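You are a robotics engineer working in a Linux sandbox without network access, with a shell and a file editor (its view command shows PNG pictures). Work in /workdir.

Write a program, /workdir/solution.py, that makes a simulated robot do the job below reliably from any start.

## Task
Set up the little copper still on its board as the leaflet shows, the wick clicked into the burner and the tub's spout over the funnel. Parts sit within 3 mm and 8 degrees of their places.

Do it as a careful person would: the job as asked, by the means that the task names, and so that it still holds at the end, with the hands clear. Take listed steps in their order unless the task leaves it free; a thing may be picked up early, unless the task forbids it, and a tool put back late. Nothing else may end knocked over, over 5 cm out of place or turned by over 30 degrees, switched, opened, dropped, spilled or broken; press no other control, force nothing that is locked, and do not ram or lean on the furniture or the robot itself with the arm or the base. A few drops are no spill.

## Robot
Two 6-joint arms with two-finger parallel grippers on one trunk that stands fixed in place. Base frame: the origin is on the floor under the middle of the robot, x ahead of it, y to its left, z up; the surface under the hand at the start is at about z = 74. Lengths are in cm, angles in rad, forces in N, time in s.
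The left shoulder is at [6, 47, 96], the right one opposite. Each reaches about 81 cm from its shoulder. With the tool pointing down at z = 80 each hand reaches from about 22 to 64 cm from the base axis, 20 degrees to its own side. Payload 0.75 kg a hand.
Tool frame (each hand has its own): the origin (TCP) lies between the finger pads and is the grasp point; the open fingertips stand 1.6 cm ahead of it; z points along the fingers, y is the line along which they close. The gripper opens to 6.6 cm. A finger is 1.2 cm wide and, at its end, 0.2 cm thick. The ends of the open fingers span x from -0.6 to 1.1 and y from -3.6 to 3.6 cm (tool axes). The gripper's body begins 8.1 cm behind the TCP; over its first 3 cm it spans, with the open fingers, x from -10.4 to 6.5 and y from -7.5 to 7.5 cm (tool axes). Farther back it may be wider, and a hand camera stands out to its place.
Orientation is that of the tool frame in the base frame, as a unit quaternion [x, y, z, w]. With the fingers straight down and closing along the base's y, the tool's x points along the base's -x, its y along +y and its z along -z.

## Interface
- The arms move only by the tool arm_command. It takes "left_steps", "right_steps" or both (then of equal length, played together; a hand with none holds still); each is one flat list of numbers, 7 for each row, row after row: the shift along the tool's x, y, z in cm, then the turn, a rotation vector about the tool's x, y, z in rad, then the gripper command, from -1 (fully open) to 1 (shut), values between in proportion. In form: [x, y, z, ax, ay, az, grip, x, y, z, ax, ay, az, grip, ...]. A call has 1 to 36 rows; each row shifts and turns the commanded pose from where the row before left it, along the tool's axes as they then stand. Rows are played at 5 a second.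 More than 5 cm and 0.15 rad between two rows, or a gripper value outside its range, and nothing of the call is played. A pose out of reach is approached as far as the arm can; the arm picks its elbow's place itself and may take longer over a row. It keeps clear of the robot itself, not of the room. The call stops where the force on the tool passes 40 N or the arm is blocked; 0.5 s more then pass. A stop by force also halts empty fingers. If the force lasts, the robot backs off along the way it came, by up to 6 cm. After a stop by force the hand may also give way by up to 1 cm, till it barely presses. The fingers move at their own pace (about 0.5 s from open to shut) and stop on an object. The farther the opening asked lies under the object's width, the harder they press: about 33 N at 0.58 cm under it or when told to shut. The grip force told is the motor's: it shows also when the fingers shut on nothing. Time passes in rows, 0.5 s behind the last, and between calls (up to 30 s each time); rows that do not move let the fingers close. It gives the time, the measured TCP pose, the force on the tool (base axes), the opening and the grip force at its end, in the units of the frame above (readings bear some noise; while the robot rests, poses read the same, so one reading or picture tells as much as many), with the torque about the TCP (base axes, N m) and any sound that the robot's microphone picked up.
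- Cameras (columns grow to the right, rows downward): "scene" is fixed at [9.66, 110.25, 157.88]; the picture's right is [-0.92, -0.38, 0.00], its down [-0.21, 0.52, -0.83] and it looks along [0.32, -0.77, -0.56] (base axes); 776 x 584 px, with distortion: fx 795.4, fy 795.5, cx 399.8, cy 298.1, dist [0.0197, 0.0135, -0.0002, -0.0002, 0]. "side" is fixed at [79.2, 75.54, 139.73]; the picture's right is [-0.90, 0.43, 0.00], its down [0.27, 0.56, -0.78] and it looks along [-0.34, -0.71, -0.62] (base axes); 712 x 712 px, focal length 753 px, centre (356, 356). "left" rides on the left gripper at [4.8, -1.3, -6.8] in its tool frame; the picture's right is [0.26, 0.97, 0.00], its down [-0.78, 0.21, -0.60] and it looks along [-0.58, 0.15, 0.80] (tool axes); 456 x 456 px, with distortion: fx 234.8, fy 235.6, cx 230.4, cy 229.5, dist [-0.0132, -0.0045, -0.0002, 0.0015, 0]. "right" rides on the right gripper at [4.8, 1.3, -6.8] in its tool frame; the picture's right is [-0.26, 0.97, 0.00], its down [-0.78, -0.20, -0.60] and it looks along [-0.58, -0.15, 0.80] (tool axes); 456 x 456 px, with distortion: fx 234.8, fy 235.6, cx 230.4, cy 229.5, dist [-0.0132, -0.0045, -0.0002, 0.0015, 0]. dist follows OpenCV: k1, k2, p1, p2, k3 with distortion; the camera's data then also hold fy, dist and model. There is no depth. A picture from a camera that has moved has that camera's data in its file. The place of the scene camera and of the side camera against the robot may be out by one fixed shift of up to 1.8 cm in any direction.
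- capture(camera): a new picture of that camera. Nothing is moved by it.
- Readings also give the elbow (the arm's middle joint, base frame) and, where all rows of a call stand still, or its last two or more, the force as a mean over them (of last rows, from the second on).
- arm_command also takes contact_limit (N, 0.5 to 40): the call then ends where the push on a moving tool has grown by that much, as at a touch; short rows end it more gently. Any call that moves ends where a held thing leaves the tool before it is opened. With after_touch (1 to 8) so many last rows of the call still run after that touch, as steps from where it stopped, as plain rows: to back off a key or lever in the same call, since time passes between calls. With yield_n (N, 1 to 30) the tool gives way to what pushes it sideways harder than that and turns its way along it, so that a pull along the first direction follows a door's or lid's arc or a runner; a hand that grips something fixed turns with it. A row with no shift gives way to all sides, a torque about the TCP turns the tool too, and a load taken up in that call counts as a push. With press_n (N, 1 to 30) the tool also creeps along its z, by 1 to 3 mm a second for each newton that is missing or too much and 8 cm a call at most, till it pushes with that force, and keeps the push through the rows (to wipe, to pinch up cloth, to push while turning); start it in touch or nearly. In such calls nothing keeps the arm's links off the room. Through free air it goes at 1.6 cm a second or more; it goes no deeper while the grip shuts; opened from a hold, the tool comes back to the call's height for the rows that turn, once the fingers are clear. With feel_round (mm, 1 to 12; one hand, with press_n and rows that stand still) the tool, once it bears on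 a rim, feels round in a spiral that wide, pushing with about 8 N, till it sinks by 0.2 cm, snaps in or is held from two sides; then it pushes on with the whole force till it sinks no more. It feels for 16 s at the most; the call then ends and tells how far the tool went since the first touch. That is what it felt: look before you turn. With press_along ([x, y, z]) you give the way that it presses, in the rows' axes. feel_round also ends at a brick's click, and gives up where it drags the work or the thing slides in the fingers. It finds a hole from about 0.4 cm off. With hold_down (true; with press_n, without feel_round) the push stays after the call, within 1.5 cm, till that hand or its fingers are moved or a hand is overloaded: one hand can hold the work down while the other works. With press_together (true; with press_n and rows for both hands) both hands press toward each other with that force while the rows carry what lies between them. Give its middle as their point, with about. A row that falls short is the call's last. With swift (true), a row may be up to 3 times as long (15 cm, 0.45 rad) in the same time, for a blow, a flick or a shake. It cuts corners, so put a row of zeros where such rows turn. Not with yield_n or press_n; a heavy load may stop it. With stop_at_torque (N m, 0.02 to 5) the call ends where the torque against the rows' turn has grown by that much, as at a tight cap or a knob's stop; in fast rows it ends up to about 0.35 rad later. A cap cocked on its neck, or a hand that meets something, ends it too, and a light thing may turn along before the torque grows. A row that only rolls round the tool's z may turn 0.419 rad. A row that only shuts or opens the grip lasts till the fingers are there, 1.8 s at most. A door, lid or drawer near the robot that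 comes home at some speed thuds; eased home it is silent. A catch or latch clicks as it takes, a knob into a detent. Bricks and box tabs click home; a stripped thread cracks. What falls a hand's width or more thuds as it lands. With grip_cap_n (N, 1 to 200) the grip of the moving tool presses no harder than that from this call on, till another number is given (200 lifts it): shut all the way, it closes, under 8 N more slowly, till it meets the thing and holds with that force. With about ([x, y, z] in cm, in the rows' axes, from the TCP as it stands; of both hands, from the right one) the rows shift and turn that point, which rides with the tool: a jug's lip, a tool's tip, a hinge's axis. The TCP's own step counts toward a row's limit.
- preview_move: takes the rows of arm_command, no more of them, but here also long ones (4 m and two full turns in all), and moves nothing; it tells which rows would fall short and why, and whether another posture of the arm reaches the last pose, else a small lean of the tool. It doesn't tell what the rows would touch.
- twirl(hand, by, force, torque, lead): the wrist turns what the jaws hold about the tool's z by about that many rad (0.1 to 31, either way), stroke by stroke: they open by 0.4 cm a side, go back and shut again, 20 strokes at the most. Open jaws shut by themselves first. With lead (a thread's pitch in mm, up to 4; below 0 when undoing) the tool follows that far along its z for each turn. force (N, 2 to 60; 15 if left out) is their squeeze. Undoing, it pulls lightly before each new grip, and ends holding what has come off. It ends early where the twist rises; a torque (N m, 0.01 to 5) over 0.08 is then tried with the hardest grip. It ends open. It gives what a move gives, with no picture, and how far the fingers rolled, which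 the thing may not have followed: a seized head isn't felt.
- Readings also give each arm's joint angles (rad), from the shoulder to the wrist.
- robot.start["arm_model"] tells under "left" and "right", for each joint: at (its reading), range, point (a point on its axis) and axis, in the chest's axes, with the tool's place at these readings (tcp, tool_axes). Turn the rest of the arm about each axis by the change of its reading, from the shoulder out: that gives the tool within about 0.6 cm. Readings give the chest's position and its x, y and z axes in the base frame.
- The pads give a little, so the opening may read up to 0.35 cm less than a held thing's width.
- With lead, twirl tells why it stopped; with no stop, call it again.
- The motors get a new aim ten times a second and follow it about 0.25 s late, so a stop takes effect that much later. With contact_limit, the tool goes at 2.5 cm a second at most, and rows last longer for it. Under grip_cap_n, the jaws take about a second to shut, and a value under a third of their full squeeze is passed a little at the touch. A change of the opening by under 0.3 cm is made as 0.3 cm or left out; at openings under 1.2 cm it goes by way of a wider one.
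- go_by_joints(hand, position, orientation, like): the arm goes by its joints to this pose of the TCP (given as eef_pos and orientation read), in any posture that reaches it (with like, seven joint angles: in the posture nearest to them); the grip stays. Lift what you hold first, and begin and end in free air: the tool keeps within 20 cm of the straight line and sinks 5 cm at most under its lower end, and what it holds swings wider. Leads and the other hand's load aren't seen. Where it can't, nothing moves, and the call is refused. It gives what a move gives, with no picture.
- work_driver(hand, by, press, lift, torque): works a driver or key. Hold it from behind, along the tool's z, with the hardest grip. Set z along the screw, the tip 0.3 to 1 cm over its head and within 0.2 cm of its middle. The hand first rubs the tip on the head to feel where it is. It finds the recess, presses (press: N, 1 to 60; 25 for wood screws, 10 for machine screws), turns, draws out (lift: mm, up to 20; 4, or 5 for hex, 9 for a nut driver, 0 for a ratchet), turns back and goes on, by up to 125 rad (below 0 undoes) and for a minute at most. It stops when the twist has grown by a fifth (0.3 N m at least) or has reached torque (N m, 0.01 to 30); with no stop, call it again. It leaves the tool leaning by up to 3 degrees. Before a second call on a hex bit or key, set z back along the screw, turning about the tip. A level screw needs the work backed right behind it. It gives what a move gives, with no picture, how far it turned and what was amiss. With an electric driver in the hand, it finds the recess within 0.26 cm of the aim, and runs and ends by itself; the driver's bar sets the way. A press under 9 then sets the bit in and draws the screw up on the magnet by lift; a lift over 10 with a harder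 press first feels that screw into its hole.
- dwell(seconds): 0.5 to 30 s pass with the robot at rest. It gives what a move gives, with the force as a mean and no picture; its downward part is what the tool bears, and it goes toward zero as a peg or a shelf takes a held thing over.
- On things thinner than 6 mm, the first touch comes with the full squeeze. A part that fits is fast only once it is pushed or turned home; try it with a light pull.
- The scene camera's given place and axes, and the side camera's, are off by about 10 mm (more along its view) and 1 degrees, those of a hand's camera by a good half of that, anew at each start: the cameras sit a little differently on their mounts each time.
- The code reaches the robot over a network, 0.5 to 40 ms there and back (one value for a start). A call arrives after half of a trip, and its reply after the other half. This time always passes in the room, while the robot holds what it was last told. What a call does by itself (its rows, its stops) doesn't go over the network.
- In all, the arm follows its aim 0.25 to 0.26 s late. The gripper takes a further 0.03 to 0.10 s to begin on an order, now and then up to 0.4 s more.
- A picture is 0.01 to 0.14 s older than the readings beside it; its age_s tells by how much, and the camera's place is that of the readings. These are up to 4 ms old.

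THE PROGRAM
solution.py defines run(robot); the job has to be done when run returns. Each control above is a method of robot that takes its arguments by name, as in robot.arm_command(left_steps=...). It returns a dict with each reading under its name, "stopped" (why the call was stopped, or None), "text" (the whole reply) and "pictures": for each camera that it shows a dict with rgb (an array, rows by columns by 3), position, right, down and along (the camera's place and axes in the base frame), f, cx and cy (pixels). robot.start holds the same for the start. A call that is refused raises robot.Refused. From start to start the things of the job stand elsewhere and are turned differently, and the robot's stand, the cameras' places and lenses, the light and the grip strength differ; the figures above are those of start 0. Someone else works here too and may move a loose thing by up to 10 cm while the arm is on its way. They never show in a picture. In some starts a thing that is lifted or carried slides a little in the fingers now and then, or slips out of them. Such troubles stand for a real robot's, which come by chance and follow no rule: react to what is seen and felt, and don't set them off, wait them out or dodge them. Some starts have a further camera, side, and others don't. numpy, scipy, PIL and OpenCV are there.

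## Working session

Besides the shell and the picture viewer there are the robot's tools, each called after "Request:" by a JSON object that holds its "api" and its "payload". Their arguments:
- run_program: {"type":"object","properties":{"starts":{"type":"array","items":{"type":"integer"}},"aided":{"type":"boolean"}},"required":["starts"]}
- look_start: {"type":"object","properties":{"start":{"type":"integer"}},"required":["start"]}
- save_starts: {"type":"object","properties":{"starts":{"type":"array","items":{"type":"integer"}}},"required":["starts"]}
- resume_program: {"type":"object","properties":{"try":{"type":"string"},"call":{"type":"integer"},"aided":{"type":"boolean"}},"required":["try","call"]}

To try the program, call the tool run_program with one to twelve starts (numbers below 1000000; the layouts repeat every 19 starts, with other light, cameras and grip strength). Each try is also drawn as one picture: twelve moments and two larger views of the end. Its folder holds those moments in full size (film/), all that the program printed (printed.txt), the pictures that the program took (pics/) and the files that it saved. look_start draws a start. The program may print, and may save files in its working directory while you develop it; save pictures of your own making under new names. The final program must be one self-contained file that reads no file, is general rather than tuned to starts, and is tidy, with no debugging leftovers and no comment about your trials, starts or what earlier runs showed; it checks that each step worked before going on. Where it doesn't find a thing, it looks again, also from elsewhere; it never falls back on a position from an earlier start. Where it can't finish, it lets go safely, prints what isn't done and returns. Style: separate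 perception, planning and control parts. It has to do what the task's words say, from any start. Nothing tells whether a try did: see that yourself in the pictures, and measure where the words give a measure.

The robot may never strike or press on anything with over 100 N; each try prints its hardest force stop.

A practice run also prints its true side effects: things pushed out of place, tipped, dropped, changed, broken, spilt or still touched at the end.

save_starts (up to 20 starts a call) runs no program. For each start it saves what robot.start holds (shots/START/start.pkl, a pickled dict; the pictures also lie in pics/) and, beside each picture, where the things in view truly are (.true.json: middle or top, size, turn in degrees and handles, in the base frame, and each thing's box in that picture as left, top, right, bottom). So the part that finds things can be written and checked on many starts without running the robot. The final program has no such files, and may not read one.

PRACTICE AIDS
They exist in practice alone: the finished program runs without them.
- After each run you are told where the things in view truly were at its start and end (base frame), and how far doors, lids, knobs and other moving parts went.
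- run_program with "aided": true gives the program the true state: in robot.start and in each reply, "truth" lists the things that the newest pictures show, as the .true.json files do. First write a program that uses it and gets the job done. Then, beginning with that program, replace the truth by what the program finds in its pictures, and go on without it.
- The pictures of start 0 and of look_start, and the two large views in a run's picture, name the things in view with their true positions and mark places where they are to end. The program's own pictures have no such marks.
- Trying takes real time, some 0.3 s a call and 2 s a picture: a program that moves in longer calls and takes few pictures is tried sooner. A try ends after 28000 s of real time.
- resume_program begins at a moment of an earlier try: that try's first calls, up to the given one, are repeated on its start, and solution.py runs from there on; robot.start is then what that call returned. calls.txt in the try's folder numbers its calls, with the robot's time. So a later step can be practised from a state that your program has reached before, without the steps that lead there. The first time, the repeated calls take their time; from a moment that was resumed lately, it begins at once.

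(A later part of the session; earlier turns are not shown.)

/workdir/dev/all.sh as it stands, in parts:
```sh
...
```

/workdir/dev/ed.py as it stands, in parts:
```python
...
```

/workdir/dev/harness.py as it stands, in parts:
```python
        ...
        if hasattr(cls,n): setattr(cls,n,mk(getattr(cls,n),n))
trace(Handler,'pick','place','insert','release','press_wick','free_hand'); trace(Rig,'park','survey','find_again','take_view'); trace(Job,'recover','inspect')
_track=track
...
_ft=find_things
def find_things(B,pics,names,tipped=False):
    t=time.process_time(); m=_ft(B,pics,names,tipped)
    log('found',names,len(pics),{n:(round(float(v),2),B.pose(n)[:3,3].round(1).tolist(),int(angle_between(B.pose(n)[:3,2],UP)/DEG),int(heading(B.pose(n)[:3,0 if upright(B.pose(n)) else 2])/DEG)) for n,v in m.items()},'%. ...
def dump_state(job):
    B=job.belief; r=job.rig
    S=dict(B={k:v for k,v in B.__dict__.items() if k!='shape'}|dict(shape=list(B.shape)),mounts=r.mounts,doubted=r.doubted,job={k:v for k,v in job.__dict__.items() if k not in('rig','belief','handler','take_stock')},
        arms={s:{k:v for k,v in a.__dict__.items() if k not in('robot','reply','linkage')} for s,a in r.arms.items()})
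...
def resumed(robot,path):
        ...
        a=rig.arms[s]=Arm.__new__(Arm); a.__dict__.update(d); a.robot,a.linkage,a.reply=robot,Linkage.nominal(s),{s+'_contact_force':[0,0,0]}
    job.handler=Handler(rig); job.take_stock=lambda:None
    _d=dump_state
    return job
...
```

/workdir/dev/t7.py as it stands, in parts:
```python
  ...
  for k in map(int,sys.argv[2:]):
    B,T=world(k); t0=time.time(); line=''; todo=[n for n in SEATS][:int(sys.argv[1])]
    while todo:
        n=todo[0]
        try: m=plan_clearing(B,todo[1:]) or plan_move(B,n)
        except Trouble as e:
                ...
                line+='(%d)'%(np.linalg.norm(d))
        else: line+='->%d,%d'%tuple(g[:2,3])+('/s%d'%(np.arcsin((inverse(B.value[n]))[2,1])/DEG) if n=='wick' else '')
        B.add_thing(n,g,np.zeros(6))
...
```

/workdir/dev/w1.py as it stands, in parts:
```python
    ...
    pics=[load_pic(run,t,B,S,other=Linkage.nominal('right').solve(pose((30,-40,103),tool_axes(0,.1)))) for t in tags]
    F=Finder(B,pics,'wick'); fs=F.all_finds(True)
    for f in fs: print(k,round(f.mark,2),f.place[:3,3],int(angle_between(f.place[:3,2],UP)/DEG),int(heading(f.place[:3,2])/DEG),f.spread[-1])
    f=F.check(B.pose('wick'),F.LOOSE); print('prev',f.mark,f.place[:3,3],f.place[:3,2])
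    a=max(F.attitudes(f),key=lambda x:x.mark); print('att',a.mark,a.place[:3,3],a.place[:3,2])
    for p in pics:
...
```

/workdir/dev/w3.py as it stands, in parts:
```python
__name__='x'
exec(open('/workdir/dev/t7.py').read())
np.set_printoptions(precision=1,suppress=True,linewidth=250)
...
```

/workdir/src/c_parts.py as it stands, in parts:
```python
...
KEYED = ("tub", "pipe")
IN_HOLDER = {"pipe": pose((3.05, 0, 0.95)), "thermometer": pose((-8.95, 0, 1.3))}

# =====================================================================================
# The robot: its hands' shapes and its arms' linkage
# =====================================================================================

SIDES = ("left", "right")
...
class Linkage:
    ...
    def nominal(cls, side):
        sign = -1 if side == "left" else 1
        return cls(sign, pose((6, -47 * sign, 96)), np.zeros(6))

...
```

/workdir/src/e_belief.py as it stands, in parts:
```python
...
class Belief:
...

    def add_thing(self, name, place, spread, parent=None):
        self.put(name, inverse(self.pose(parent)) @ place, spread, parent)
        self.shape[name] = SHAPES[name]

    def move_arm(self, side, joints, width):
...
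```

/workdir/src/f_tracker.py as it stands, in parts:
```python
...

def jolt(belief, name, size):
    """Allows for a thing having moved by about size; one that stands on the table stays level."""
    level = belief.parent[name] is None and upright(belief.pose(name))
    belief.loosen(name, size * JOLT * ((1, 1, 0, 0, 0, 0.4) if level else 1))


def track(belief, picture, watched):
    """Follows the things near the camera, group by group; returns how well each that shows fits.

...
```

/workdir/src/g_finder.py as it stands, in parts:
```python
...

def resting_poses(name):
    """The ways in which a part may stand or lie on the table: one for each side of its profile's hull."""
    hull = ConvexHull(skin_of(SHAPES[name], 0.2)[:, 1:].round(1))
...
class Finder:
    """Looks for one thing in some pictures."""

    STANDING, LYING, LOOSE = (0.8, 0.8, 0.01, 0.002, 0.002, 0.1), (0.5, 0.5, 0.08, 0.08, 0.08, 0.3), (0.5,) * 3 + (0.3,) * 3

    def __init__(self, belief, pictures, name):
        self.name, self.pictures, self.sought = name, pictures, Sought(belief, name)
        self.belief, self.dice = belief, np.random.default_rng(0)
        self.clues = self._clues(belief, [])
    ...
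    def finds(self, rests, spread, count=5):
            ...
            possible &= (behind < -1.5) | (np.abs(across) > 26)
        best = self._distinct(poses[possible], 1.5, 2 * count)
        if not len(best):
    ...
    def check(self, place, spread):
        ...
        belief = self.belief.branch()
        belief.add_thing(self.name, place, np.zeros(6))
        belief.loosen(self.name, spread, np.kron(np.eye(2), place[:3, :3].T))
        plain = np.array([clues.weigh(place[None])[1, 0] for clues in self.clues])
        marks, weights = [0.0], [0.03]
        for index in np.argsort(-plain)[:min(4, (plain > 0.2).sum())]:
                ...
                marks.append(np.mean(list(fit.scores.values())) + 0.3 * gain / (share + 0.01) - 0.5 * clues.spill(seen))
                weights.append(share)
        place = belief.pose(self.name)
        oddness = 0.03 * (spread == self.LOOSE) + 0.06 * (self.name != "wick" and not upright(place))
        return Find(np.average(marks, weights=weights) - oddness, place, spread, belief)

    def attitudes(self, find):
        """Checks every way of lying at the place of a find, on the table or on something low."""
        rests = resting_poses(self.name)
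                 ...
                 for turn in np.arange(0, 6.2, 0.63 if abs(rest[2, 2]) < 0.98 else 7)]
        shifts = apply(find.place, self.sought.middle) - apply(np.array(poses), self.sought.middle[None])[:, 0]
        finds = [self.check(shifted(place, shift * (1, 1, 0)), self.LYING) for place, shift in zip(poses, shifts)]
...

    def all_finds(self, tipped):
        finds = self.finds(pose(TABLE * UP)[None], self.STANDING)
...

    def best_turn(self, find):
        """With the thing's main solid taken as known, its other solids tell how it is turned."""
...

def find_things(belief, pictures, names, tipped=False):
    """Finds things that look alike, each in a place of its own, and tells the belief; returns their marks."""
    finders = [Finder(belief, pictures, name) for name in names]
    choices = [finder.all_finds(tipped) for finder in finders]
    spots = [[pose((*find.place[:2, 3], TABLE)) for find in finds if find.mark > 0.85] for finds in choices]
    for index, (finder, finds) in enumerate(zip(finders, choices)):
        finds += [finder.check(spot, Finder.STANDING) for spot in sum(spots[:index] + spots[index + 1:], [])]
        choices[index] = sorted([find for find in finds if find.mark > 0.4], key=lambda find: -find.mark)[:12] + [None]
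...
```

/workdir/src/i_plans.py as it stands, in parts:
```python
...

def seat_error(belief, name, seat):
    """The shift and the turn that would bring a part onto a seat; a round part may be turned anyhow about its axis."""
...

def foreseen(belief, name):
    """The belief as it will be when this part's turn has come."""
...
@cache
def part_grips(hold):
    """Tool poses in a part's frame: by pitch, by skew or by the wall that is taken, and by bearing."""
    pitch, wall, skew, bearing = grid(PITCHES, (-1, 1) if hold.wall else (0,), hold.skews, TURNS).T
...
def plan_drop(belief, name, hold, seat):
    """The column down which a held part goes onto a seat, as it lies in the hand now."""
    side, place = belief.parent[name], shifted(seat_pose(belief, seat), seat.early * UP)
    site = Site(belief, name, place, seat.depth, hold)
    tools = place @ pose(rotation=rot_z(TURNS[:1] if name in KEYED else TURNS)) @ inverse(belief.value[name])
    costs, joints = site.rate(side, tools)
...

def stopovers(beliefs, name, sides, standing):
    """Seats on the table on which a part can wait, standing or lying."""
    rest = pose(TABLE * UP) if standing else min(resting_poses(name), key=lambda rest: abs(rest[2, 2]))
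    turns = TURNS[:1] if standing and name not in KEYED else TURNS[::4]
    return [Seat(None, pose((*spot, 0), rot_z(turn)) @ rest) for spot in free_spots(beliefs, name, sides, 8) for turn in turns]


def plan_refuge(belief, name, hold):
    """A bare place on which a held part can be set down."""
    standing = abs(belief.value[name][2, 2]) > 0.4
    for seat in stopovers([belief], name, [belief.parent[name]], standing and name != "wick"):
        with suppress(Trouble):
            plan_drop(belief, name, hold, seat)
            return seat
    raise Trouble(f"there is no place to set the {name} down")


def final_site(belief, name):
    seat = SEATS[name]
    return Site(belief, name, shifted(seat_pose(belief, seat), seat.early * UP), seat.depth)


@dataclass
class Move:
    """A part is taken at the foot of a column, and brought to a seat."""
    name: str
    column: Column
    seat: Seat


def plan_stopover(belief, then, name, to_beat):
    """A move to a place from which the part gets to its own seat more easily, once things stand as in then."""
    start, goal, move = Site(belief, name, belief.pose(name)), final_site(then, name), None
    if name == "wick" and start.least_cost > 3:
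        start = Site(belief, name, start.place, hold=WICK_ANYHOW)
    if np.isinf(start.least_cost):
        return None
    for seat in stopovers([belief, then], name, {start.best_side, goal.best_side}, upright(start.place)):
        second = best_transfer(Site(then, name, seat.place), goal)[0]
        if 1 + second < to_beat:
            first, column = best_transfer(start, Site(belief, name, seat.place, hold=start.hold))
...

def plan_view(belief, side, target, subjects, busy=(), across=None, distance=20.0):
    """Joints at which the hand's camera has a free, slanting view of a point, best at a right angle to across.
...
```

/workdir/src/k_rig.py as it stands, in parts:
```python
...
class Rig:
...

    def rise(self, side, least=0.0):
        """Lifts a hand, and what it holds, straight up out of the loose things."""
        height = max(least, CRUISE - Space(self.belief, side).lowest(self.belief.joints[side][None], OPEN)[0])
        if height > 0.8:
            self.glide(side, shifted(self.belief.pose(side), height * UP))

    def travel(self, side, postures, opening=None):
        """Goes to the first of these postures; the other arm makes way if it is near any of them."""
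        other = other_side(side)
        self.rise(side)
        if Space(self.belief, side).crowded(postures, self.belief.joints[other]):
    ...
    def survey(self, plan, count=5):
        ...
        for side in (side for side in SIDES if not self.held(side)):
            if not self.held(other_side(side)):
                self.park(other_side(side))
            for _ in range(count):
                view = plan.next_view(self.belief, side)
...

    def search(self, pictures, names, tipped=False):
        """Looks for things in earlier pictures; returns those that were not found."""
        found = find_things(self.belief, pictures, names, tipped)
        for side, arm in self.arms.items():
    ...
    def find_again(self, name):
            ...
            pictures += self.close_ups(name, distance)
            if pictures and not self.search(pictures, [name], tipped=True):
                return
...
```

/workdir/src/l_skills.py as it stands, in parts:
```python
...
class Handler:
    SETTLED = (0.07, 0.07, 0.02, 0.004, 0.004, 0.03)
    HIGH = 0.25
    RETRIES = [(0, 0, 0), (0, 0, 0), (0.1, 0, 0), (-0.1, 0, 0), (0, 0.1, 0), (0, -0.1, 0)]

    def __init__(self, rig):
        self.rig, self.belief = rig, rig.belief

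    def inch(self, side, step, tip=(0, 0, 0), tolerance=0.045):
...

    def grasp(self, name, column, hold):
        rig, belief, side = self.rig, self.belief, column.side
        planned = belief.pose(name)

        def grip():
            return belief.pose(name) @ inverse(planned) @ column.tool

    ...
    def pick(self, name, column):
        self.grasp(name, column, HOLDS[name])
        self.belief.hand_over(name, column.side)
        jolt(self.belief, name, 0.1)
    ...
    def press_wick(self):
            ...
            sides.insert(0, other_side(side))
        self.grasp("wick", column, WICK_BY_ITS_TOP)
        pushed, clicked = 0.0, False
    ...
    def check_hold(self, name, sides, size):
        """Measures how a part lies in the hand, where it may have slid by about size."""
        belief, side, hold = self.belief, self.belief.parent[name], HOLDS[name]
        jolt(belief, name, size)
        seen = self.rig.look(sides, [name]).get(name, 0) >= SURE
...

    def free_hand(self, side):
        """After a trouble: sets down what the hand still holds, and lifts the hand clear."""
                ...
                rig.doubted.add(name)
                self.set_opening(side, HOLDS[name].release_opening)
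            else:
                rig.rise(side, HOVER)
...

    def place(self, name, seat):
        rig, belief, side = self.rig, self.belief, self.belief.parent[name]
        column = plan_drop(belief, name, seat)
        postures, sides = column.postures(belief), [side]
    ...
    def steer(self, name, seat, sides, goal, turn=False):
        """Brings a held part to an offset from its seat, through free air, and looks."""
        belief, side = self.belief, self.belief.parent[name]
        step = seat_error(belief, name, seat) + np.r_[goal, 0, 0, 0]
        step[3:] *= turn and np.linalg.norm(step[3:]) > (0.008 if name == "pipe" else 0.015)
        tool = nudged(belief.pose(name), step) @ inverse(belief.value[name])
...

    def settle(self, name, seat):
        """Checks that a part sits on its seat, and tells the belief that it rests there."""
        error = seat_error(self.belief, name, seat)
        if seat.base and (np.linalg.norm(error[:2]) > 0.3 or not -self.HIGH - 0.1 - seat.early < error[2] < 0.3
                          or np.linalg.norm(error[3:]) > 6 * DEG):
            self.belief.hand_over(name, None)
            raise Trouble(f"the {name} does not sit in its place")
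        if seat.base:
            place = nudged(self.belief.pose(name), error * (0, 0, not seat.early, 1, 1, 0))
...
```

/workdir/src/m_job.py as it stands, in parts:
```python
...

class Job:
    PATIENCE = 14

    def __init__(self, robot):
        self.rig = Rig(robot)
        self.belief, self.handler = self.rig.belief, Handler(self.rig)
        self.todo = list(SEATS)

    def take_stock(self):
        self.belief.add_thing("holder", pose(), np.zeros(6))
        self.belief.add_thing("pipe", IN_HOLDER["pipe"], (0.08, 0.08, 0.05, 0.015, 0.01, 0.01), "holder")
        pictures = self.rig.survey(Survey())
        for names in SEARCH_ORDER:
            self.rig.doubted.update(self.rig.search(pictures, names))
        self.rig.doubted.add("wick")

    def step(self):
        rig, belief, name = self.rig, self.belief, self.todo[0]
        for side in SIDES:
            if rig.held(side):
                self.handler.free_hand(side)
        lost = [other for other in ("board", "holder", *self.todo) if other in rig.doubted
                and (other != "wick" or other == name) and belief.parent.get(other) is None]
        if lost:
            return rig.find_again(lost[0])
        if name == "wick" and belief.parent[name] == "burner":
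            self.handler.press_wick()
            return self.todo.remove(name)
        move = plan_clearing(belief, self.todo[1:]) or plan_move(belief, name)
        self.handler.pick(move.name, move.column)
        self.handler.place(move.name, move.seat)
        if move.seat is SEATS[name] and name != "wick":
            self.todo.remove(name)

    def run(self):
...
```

View /workdir/v/a.png

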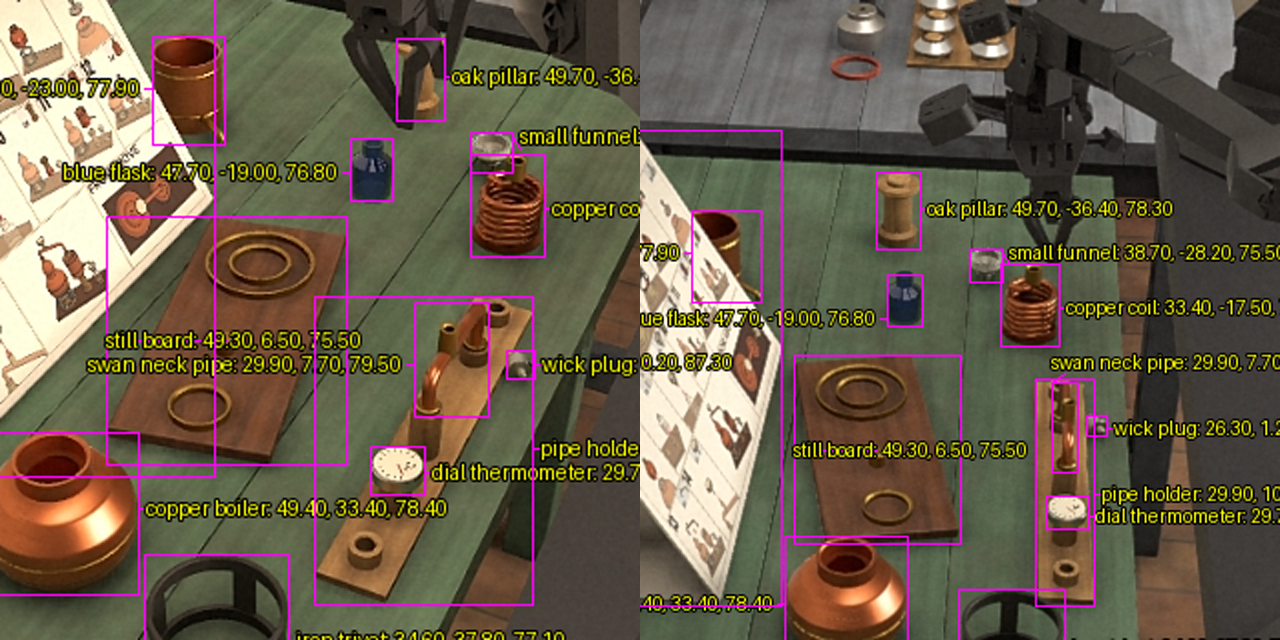

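```bash
cd /workdir && cp -r src /tmp/src_bak1 && python - <<'E'
exec(open('/workdir/dev/ed.py').read())
# ---------- parts
sub('src/c_parts.py','''IN_HOLDER = {"pipe": pose((3.05, 0, 0.95)), "thermometer": pose((-8.95, 0, 1.3))}
''','''IN_HOLDER = {"pipe": pose((3.05, 0, 0.95)), "thermometer": pose((-8.95, 0, 1.3))}

# The pipe can also wait askew, its short leg in the holder's tall post and its long leg on the table.
PIPE_ASKEW = [Seat("holder", pose((-2.95, 0, 5.1), rot_z(turn * DEG) @ rot_y(4.6 * DEG)) @ pose((6, 0, -4.12)), 1.19)
              for turn in (*range(30, 160, 15), *range(-30, -160, -15))]
''')
# ---------- belief
sub('src/e_belief.py','''    def add_thing(self, name, place, spread, parent=None):
        self.put(name, inverse(self.pose(parent)) @ place, spread, parent)
        self.shape[name] = SHAPES[name]
''','''    def shake(self, name, spread):
        """Adds uncertainty along and about the base's axes."""
        self.loosen(name, spread, np.kron(np.eye(2), self.pose(name)[:3, :3].T))

    def add_thing(self, name, place, spread=np.zeros(6), parent=None):
        self.put(name, inverse(self.pose(parent)) @ place, np.zeros(6), parent)
        self.shape[name] = SHAPES[name]
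        self.shake(name, spread)
''')
between('src/f_tracker.py','def jolt(','def track(','''def jolt(belief, name, size):
    """Allows for a thing having moved by about size; one that stands or lies flat on the table stays so."""
    slant = abs(belief.pose(name)[2, 2])
    flat = belief.parent[name] is None and not 0.04 < slant < 0.998
    belief.shake(name, size * JOLT * ((1, 1, 0, 0, 0, 0.4 if slant > 0.5 else 2) if flat else 1))


''')
# ---------- finder
sub('src/g_finder.py','''    STANDING, LYING, LOOSE = (0.8, 0.8, 0.01, 0.002, 0.002, 0.1), (0.5, 0.5, 0.08, 0.08, 0.08, 0.3), (0.5,) * 3 + (0.3,) * 3
''','''    STANDING = (0.8, 0.8, 0.01, 0.002, 0.002, 0.1)
    LYING = (0.5, 0.5, 0.03, 0.015, 0.015, 0.3)
    LOOSE = (0.5, 0.5, 0.5, 0.3, 0.3, 0.3)
''','''        belief.add_thing(self.name, place, np.zeros(6))
        belief.loosen(self.name, spread, np.kron(np.eye(2), place[:3, :3].T))
''','''        belief.add_thing(self.name, place, spread)
''',"marks, weights = [0.0], [0.03]","marks, weights = [0.0], [4]","weights.append(share)","weights.append(share * min(fit.outline.contour.sum(), 50))",
"oddness = 0.03 * (spread","oddness = 0.05 * (spread",
"def resting_poses(name):","@cache\ndef resting_poses(name):")
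between('src/g_finder.py','    def all_finds(','    def best_turn','''    def all_finds(self, hints, tipped):
        """Standing anywhere, at the hinted poses and, if it may have tipped, lying anywhere."""
        finds = self.finds(pose(TABLE * UP)[None], self.STANDING) + [self.check(place, self.HINTED) for place in hints]
        if self.name == "wick" or (tipped and self.name in SEATS):
            anyhow = on_table(self.name, Rotation.random(200, random_state=0).as_matrix())
            finds += self.finds(resting_poses(self.name), self.LYING, 3)
            finds += self.finds(shifted(anyhow, np.outer(np.linspace(0, 1.5, 200), UP)), self.LOOSE, 3)
            finds.sort(key=lambda find: -find.mark)
            middles = apply(np.array([find.place for find in finds]).reshape(-1, 4, 4), self.sought.middle[None])[:, 0]
            for middle in thinned(middles, 2 + self.sought.extent)[:2] if finds else ():
                finds += self.attitudes(middle)
        return finds

''')
sub('src/g_finder.py','''    def attitudes(self, find):
        """Checks every way of lying at the place of a find, on the table or on something low."""''','''    def attitudes(self, middle):
        """Checks every way of lying with the thing's middle at a point, on the table or on something low."""''',
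"shifts = apply(find.place, self.sought.middle) - apply","shifts = middle - apply",
"    LOOSE = (0.5, 0.5, 0.5, 0.3, 0.3, 0.3)\n","    LOOSE = (0.5, 0.5, 0.5, 0.3, 0.3, 0.3)\n    HINTED = (0.3, 0.3, 0.1, 0.03, 0.03, 0.05)\n",
"def find_things(belief, pictures, names, tipped=False):","def find_things(belief, pictures, hints, tipped=False):",
'''    """Finds things that look alike, each in a place of its own, and tells the belief; returns their marks."""
''','''    """Finds things that look alike, each in a place of its own, and tells the belief; returns their marks.

    hints lists the things, each with the poses at which it is likely to be.
    """
    names = list(hints)
''',"finder.all_finds(tipped) for","finder.all_finds(hints[finder.name], tipped) for")
# ---------- plans
between('src/i_plans.py','def seat_error(','def foreseen','''def misplacement(name, goal, place):
    """The shift and the turn that would bring a part to a goal; a round part may be turned anyhow about its axis."""
    if name in KEYED:
        return difference(goal, place)
    return np.r_[goal[:3, 3] - place[:3, 3], rot_log(rot_onto(goal[:3, 2], place[:3, 2]))]


def seat_error(belief, name, seat):
    return misplacement(name, seat_pose(belief, seat), belief.pose(name))


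def sits_on(belief, name, seat):
    error = seat_error(belief, name, seat)
    return (np.linalg.norm(error[:2]) < 0.35 and -0.35 - seat.early < error[2] < 0.35
            and np.linalg.norm(error[3:]) < 6 * DEG)


def likely_poses(belief, name):
    """Where a lost thing may well be: where it was last seen, in the holder, or on its seat."""
    poses = [belief.pose(name)] if name in belief.shape else []
    if name in IN_HOLDER:
        poses.append(belief.pose("holder") @ IN_HOLDER[name])
    if name in SEATS and belief.root(SEATS[name].base) == "board" and "board" in belief.shape:
        poses.append(seat_pose(belief, SEATS[name]))
    return poses


''')
sub('src/i_plans.py',", np.zeros(6))",")")
between('src/i_plans.py','def stopovers(','def plan_view','''def stopovers(beliefs, name, sides, standing):
    """Seats on which a part can wait, standing or lying."""
    if name == "pipe" and standing:
        return [seat for seat in PIPE_ASKEW if all(has_room(belief, name, seat) for belief in beliefs)]
    rest = pose(TABLE * UP) if standing else min(resting_poses(name), key=lambda rest: abs(rest[2, 2]))
    turns = TURNS[:1] if standing and name not in KEYED else TURNS[::4]
    return [Seat(None, pose((*spot, 0), rot_z(turn)) @ rest) for spot in free_spots(beliefs, name, sides, 8) for turn in turns]


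def has_room(belief, name, seat):
    points = apply(seat_pose(belief, seat), part_points(name))
    obstacles = Space(belief, "left", skip=[name, seat.base]).obstacles
    return points[:, 0].min() > 26 and spare_room(points[None], np.ones(len(points)), obstacles)[0] > 0


def plan_refuge(belief, name, hold):
    """A free place on which a held part can be set down."""
    for standing in (True, False)[name == "wick":]:
        for seat in stopovers([belief], name, [belief.parent[name]], standing):
            with suppress(Trouble):
                plan_drop(belief, name, hold, seat)
                return seat
    raise Trouble(f"there is no place to set the {name} down")


@dataclass
class Move:
    """A part is taken at the foot of a column, and brought to a seat."""
    name: str
    column: Column
    seat: Seat


def present_site(belief, name):
    """Where a part is now; the wick is taken anyhow if its collar is hard to get at."""
    site = Site(belief, name, belief.pose(name))
    return Site(belief, name, site.place, hold=WICK_ANYHOW) if name == "wick" and site.least_cost > 3 else site


def plan_stopover(belief, then, name, to_beat, suits=lambda site: True):
    """A move to a place from which the part gets to its own seat more easily, once things stand as in then."""
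    start, goal, move = present_site(belief, name), seat_site(then, name, SEATS[name]), None
    if np.isinf(start.least_cost):
        return None
    for seat in stopovers([belief, then], name, {start.best_side, goal.best_side}, start.place[2, 2] > 0.9):
        second = best_transfer(seat_site(then, name, seat), goal)[0]
        if 1 + second < to_beat:
            stop = seat_site(belief, name, seat, start.hold)
            first, column = best_transfer(start, stop)
            if 1 + first < to_beat and suits(stop):
                to_beat, move = 1 + max(first, second), Move(name, column, seat)
        if to_beat < FAIR_COST - 1:
            break
    return move


def plan_unblocking(belief, name, others):
    """A move for one of the other parts that keeps the hands from this one."""
    def freed(belief):
        return present_site(belief, name).least_cost < 5

    for other in sorted(others, key=lambda other: np.linalg.norm(belief.pose(other) - belief.pose(name), axis=0)[3])[:3]:
        without = belief.branch()
        without.forget(other)
        if freed(without):
            move = plan_stopover(belief, foreseen(belief, other), other, np.inf, lambda site: freed(site.belief))
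            if move:
                return move
    return None


def plan_clearing(belief, names):
    """A move for one of these later parts, if the growing still would wall it in."""
    for name in names:
        place, then = belief.pose(name), foreseen(belief, name)
        if name not in ("pipe", "wick") and np.linalg.norm(place[:2, 3] - belief.pose("board")[:2, 3]) < 30:
            later = Site(then, name, place).least_cost
            if later > 3.5 and later > Site(belief, name, place).least_cost + 1.5:
                move = plan_stopover(belief, then, name, later + 2)
                if move:
                    return move
    return None


def plan_move(belief, todo):
    """The next move on the way to seating the first of these parts."""
    name, *later = todo
    move = plan_clearing(belief, later)
    if move:
        return move
    cost, column = best_transfer(Site(belief, name, belief.pose(name)), seat_site(belief, name, SEATS[name]))
    move = plan_stopover(belief, belief, name, cost) if cost > FAIR_COST else None
    if move is None and np.isinf(cost):
        move = plan_unblocking(belief, name, later)
        if move is None:
            raise Trouble(f"no hand can bring the {name} to its place")
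    return move or Move(name, column, SEATS[name])


''')
sub('src/i_plans.py','''@cache
def part_grips(hold):''','''def seat_site(belief, name, seat, hold=None):
    return Site(belief, name, shifted(seat_pose(belief, seat), seat.early * UP), seat.depth, hold)


@cache
def part_grips(hold):''','''    side, place = belief.parent[name], shifted(seat_pose(belief, seat), seat.early * UP)
    site = Site(belief, name, place, seat.depth, hold)
    tools = place @''','''    side, site = belief.parent[name], seat_site(belief, name, seat, hold)
    tools = site.place @''')
sub('dev/t7.py',"m=plan_clearing(B,todo[1:]) or plan_move(B,n)","m=plan_move(B,todo)","todo=[n for n in SEATS][:int(sys.argv[1])]","todo=[n for n in SEATS]","while todo:","while len(todo)>13-int(sys.argv[1]) and todo:","line+='->%d,%d'%tuple(g[:2,3])+","line+='->%d,%d'%tuple(g[:2,3])+('/%d'%(heading(m.seat.place[:3,0])/DEG) if n=='pipe' else '')+")
E
time bash dev/all.sh dev/t7.py
```

```text
0  sie l36->58,54 bur l10(24) wic l0->40,40/s0 wic l60(21) tri l20(29) boi l20(24) sie l20(24) hel l20(23) fla r28(27) fun r20(24) pil r36(30) tub r44(26) coi r44(22) pip l28(22) the l36(21) 18
1  the r44->38,-10 bur l10(27) wic l12->28,20/s90 wic l60(24) tri l20(31) boi l20(27) sie l20(24) hel l20(24) fla r20(27) fun r10(25) pil r20(30) tub r20(26) coi r28(26) pip l28(20) the l36(22) 21
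2  the l44->54,52 bur l20(24) wic l0->30,24/s0 wic l60(30) tri l20(29) boi l20(24) sie l20(20) hel l10(24) fla r20(30) fun r10(23) pil r28(27) tub r28(25) coi r36(22) pip l20(22) the l28(20) 12
3  bur l36(27) wic l46->36,8/s-25 wic l15->36,14/s0 wic l60(23) tri l28(25) boi l36(22) sie l36(24) hel l36(24) fla r44(22) fun r52(22) pil r44(26) tub r36(28) coi r44(22) pip l15->34,10/135 pip r36(21) the l44(22) 28
4  bur l20(29) wic l0->34,26/s0 wic l60(25) tri l20(22) boi l20(24) sie l20(22) hel l20(21) fla r20(27) fun r36(28) pil r28(27) tub r28(28) coi r36(22) pip l36(21) the l36(23) 14
5  bur l10(25) wic r0->38,-8/s0 wic r0->38,0/s0 wic l60(27) tri l10(22) boi l20(24) sie l20(21) hel l20(24) fla r20(28) fun r10(26) pil r20(30) tub r28(26) coi r36(23) pip l36(22) the l36(22) 22
6  bur l36(25) wic l15->28,20/s0 wic l52(26) tri l36(25) boi l36(22) sie l36(24) hel l44(20) fla r44(21) fun r44(20) pil r36(24) tub r28(25) coi l36(22) pip r36(22) the l44(22) 13
7  bur l20(27) wic l60(22) tri l20(30) boi l20(24) sie l28(22) hel l20(24) fla r10(27) fun r10(23) pil r20(30) tub r20(26) coi r28(24) pip l36(22) the l36(24) 10
8  bur l20(28) wic l44(22) tri l10(30) boi l20(27) sie l10(23) hel l20(24) fla r20(28) fun r10(23) pil r20(29) tub r28(27) coi r28(22) pip l20(24) the l20(24) 9
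9  bur l20(24) wic l60(22) tri l20(31) boi l20(24) sie l20(24) hel l20(22) fla r10(27) fun r10(23) pil r28(27) tub r20(26) coi r20(24) pip l36(22) the l36(24) 8
10  bur l10(28) wic l60(22) tri l20(29) boi l20(24) sie l20(22) hel l20(21) fla r20(29) fun r20(24) pil r36(27) tub r44(27) coi r44(20) pip l20(22) the l20(24) 14
11  hel l28->58,48 bur l10(24) wic l60(29) tri l20(27) boi l20(24) sie l20(24) hel l20(23) fla r28(31) fun r20(27) pil r44(24) tub r10->28,-20 tub r44(23) coi l28(22) pip l20(21) the l20(24) 14
12  bur l36(25) pip l15->32,8/29 wic l0->36,16/s-70 wic l60(20) tri l28(27) boi l36(22) sie l36(24) hel l36(22) fla r20->38,-10 fla l28(27) fun r10->38,-10 fun l28(28) pil r52(21) tub r36->50,-24 tub r44(22) coi l44(23) pip l36(24) the l44(22) 26
13  the l44->50,46 bur l20(27) wic l15->40,44/s0 wic l52(23) tri l20(30) boi l20(24) sie l20(21) hel l20(24) fla r20(29) fun r10(24) pil r28(30) tub r36(26) coi r44(21) pip l20(22) the l28(22) 12
14  bur l10(24) wic l15->36,54/s0 wic l60(22) tri l10(29) boi l20(24) sie l20(24) hel l20(21) fla r20(31) fun r36(26) pil r36(27) tub r36(24) coi r44(22) pip l20(22) the l20(25) 15
15  bur l10(25) wic l0->42,36/s0 wic l60(25) tri l10(29) boi l20(24) sie l20(24) hel l20(24) fla r28(30) fun l36(26) pil r44(29) tub r20->28,-20 tub r44(28) coi r52(23) pip l20(21) the l20(20) 11
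16  bur l36(25) boi l20->54,40 wic l30->46,30/s0 wic l52(19) tri l44(27) boi l44(23) sie l44(22) hel l52(22) fla r10->28,-2 fla l20(24) fun l52(24) pil r20->28,-2 pil l20(25) tub r28->28,-22 tub l44(24) coi r20->28,-2 coi l28(21) pip l15->39,14/150 pip l44(23) the l52(23) 19
17  bur l20(29) wic l30->44,30/s-49 wic l60(28) tri l10(29) boi l20(24) sie l20(24) hel l20(24) fla r20(31) fun r20(25) pil r36(27) tub r44(21) coi r44(22) pip l20(22) the l20(24) 20
18  bur l20(29) wic l0->40,30/s0 wic l60(24) tri l20(29) boi l20(24) sie l10(24) hel l20(21) fla r28(27) fun r28(27) pil r44(27) tub r20->46,-20 tub r44(22) coi r52(21) pip l20(22) the l20(25) 14
real	2m35.092s
user	4m56.304s
sys	0m2.707s
```

```bash
cd /workdir && python - <<'E'
exec(open('/workdir/dev/ed.py').read())
between('src/i_plans.py','def likely_poses','def foreseen','''def likely_poses(belief, name):
    """Where a lost thing may well be: in the holder, where it was last seen, or on its seat if it was lost there."""
    poses = [belief.pose("holder") @ IN_HOLDER[name]] if name in IN_HOLDER else []
    if name in belief.shape:
        poses.append(belief.pose(name))
        if name in SEATS and np.linalg.norm(seat_error(belief, name, SEATS[name])[:2]) < 2:
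            poses.append(seat_pose(belief, SEATS[name]))
    return poses


''')
between('src/k_rig.py','    def rise(','    def travel','''    def rise(self, side, least=0.0):
        """Lifts a hand, and what it holds, straight up out of the things around it."""
        space, tool, width = Space(self.belief, side), self.belief.pose(side), self.arms[side].width
        heights = max(least, CRUISE - space.lowest(self.belief.joints[side][None], width)[0]) + np.arange(10)
        spare = space.clearance(space.linkage.solve(shifted(tool, np.outer(heights, UP))), width)
        height = heights[np.argmax(spare >= min(0.4, spare.max()))]
        if height > 0.8:
            self.glide(side, shifted(tool, height * UP))

''')
sub('src/k_rig.py','''            if not self.held(other_side(side)):
                self.park(other_side(side))
            for _ in range(count):''','''            self.park(other_side(side))
            for _ in range(count):''','''                if not self.held(other_side(side)):
                    self.park(other_side(side))
''','''                self.park(other_side(side))
''',"find_things(self.belief, pictures, names, tipped)","find_things(self.belief, pictures, {name: likely_poses(self.belief, name) for name in names}, tipped)")
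sub('src/l_skills.py',"        self.rig, self.belief = rig, rig.belief\n","        self.rig, self.belief, self.holds = rig, rig.belief, {}\n",
'''    def grasp(self, name, column, hold):
        rig, belief, side = self.rig, self.belief, column.side
''','''    def grasp(self, name, column):
        rig, belief, side, hold = self.rig, self.belief, column.side, column.hold
''',"return belief.pose(name) @ inverse(planned) @ column.tool","return nudged(planned, misplacement(name, belief.pose(name), planned)) @ inverse(planned) @ column.tool",
"self.grasp(name, column, HOLDS[name])\n","self.grasp(name, column)\n        self.holds[column.side] = column.hold\n",
'self.grasp("wick", column, WICK_BY_ITS_TOP)','self.grasp("wick", column)',
"column = plan_drop(belief, name, seat)","column = plan_drop(belief, name, self.holds[side], seat)",
"self.set_opening(side, HOLDS[name].release_opening)\n        jolt","self.set_opening(side, self.holds[side].release_opening)\n        jolt",
"        belief, side, hold = self.belief, self.belief.parent[name], HOLDS[name]\n","        belief, side = self.belief, self.belief.parent[name]\n        hold = self.holds[side]\n")
between('src/l_skills.py','    def free_hand','    def place(','''    def recover(self, side):
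        """Lifts a hand clear after a trouble; a part that it no longer holds properly is given up as lost."""
        rig, belief, name = self.rig, self.belief, self.rig.held(side)
        if name:
            try:
                self.check_hold(name, [side], 0.25)
            except Trouble:
                if rig.arms[side].width > max(self.holds[side].width - 0.6, 0.3):
                    self.lower_by_touch(name)
                belief.add_thing(name, pose((*belief.pose(name)[:2, 3], TABLE)), np.ones(6))
                rig.doubted.add(name)
        if not rig.held(side) and rig.arms[side].grip == 1:
            self.set_opening(side, rig.arms[side].width + 1.2)
        rig.rise(side)

    def lower_by_touch(self, name):
        """Brings a part that cannot be seen properly down onto a free place."""
        side = self.belief.parent[name]
        column = plan_drop(self.belief, name, self.holds[side], plan_refuge(self.belief, name, self.holds[side]))
        self.rig.travel(side, column.postures(self.belief))
        self.rig.glide(side, shifted(column.tool, 3 * UP))
        with suppress(Trouble), self.rig.moving(side) as arm:
            arm.slide(-3.3 * UP, contact_limit=8)

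''')
between('src/l_skills.py','    def settle(',None,'''    def settle(self, name, seat):
        """Checks that a part sits on its seat, and tells the belief that it rests there."""
        belief, error = self.belief, seat_error(self.belief, name, seat) * (0, 0, not seat.early, 1, 1, 0)
        if not (sits_on(belief, name, seat) if seat.base else np.linalg.norm(error * (1, 1, 1, 3, 3, 3)) < 0.8):
            belief.hand_over(name, None)
            raise Trouble(f"the {name} does not sit in its place")
        belief.add_thing(name, nudged(belief.pose(name), error), self.SETTLED if seat.base else self.ON_TABLE, seat.base)
''')
sub('src/l_skills.py',"    HIGH = 0.25\n","    ON_TABLE = (0.3, 0.3, 0.02, 0.004, 0.004, 0.05)\n    HIGH = 0.25\n")
between('src/m_job.py','class Job',None,'''class Job:
    MOST_STEPS, MOST_TROUBLES = 80, 16

    def __init__(self, robot):
        self.rig = Rig(robot)
        self.belief, self.handler = self.rig.belief, Handler(self.rig)
        self.todo, self.stocked = list(SEATS), False

    def take_stock(self):
        """Finds everything from above; the wick is so small that it gets a closer look afterwards."""
        self.belief.add_thing("holder", pose())
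        self.belief.add_thing("pipe", IN_HOLDER["pipe"], (0.08, 0.08, 0.05, 0.015, 0.01, 0.01), "holder")
        pictures = self.rig.survey(Survey())
        for names in SEARCH_ORDER:
            self.rig.doubted.update(self.rig.search(pictures, names))
        self.rig.doubted.add("wick")
        self.stocked = True

    def step(self):
        """Does the next thing that is due, whatever has happened before."""
        rig, belief, handler, name = self.rig, self.belief, self.handler, self.todo[0]
        for side in SIDES:
            handler.recover(side)
        lost = [other for other in ("board", "holder", "leaflet", *self.todo)
                if other in rig.doubted and belief.parent.get(other) is None]
        for other in lost:
            rig.find_again(other)
        for side in SIDES:
            if rig.held(side):
                return self.put_down(side, on_its_seat=bool(lost) and rig.held(side) == name)
        if sits_on(belief, name, SEATS[name]):
            handler.settle(name, SEATS[name])
            if name == "wick":
                handler.press_wick()
            self.todo.remove(name)
        else:
            move = plan_move(belief, self.todo)
            handler.pick(move.name, move.column)
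            handler.place(move.name, move.seat)

    def put_down(self, side, on_its_seat=False):
        name = self.rig.held(side)
        self.handler.place(name, SEATS[name] if on_its_seat else plan_refuge(self.belief, name, self.handler.holds[side]))

    def run(self):
        troubles = 0
        for _ in range(self.MOST_STEPS):
            if not self.todo or troubles > self.MOST_TROUBLES:
                break
            try:
                self.step() if self.stocked else self.take_stock()
            except Trouble as trouble:
                troubles += 1
                print("Trying again:", trouble)
        for side in SIDES:
            self.rig.park(side)
''')
sub('dev/harness.py',"'press_wick','free_hand')","'press_wick','lower_by_touch')","trace(Job,'recover','inspect')","trace(Job,'inspect')",
"    job.handler=Handler(rig); job.take_stock=lambda:None\n","    job.handler=Handler(rig); job.handler.holds=S['holds']\n","mounts=r.mounts,","mounts=r.mounts,holds=job.handler.holds,",
"log('found',names,","log('found',list(names),")
sub('dev/w1.py',"F.all_finds(True)","F.all_finds([],True)","F.attitudes(f)","F.attitudes(apply(f.place,F.sought.middle))",
"    for f in fs: print","    for f in sorted(fs,key=lambda f:-f.mark)[:4]: print")
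E
python dev/w1.py
cat > solution.py <<'E'
exec(open('/workdir/dev/harness.py').read())
@guarded
def run(robot):
    job=Job(robot); job.MOST_TROUBLES=3; Handler.RETRIES=Handler.RETRIES[:2]
    _s=job.step
    def step():
        if job.todo[0]=='trivet': job.todo=[]
        else: _s()
    job.step=step
    job.run()
E
sed -i "s/'belief','handler','take_stock')/'belief','handler','take_stock','step')/" dev/harness.py
```

```text
0 0.83 [35.23 31.93 75.  ] 90 -125 0.3
0 0.82 [35.25 31.96 75.  ] 89 -124 0.3
0 0.76 [35.23 31.88 75.14] 91 -125 0.3
0 0.67 [34.44 30.67 74.  ] 0 26 0.1
prev 0.771137854091593 [35.22 31.86 75.08] [-0.57 -0.82  0.03]
att 0.8190953737930325 [35.25 31.89 75.  ] [-0.59 -0.81  0.  ]
{'wick': np.float64(0.8283515063038127)}
{'wick': np.float64(0.7834501241876125)}
1 0.83 [38.54 33.43 75.  ] 90 -22 0.3
1 0.82 [38.58 33.44 75.17] 94 -24 0.3
1 0.71 [40.75 32.58 74.44] 63 164 0.3
1 0.66 [66.11  1.83 75.95] 134 -87 0.3
prev 0.8081850099616577 [38.63 33.43 75.15] [ 0.91 -0.41 -0.08]
att 0.8373874911660469 [38.56 33.43 75.  ] [ 0.92 -0.39 -0.01]
{'wick': np.float64(0.8242399991770917)}
{'wick': np.float64(0.8578550007843873)}
4 0.88 [32.07 29.21 75.  ] 90 144 0.3
4 0.81 [32.06 29.31 75.09] 91 144 0.3
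4 0.75 [65.58  1.24 74.45] 63 4 0.3
4 0.71 [66.2  1.7 74. ] 0 43 0.1
prev 0.8110910460341947 [32.03 29.35 75.1 ] [-0.81  0.59 -0.03]
att 0.8833198625805319 [32.04 29.22 75.  ] [-0.81  0.59 -0.  ]
{'wick': np.float64(0.804010424448758)}
{'wick': np.float64(0.873506526233071)}
```

```bash
cd /workdir && python - <<'E'
exec(open('/workdir/dev/ed.py').read())
sub('src/g_finder.py','''    """Looks for one thing in some pictures."""
''','''    """Looks for one thing in some pictures; with nearby, only around the place where it was last seen."""
''','''    def __init__(self, belief, pictures, name):
        self.name, self.pictures, self.sought = name, pictures, Sought(belief, name)
''','''    def __init__(self, belief, pictures, name, nearby=False):
        self.name, self.pictures, self.sought, self.nearby = name, pictures, Sought(belief, name), nearby
''','''        best = self._distinct(poses[possible]''','''        if self.nearby:
            possible &= np.linalg.norm(poses[:, :2, 3] - self.belief.pose(self.name)[:2, 3], axis=1) < 14
        best = self._distinct(poses[possible]''',"hints, tipped=False):","hints, tipped=False, nearby=False):","finders = [Finder(belief, pictures, name) for","finders = [Finder(belief, pictures, name, nearby) for")
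sub('src/k_rig.py',"def search(self, pictures, names, tipped=False):","def search(self, pictures, names, **options):","for name in names}, tipped)","for name in names}, **options)",
"self.search(pictures, [name], tipped=True)","self.search(pictures, [name], tipped=True, nearby=True)")
sub('dev/harness.py',"def find_things(B,pics,names,tipped=False):","def find_things(B,pics,names,**k):","_ft(B,pics,names,tipped)","_ft(B,pics,names,**k)")
E
cat > dev/lg.sh <<'E'
# bash dev/lg.sh RUN_startK [from] : compact log
grep -v " L[0-9]" runs/$1/log.txt | grep -v "steer\|lower h\|opening\|park\|take_view\|STATE\|found \[.*\] 10 \|survey\| insert\| release" | cut -c1-${2:-170}
E
```

```text
(no output)
```

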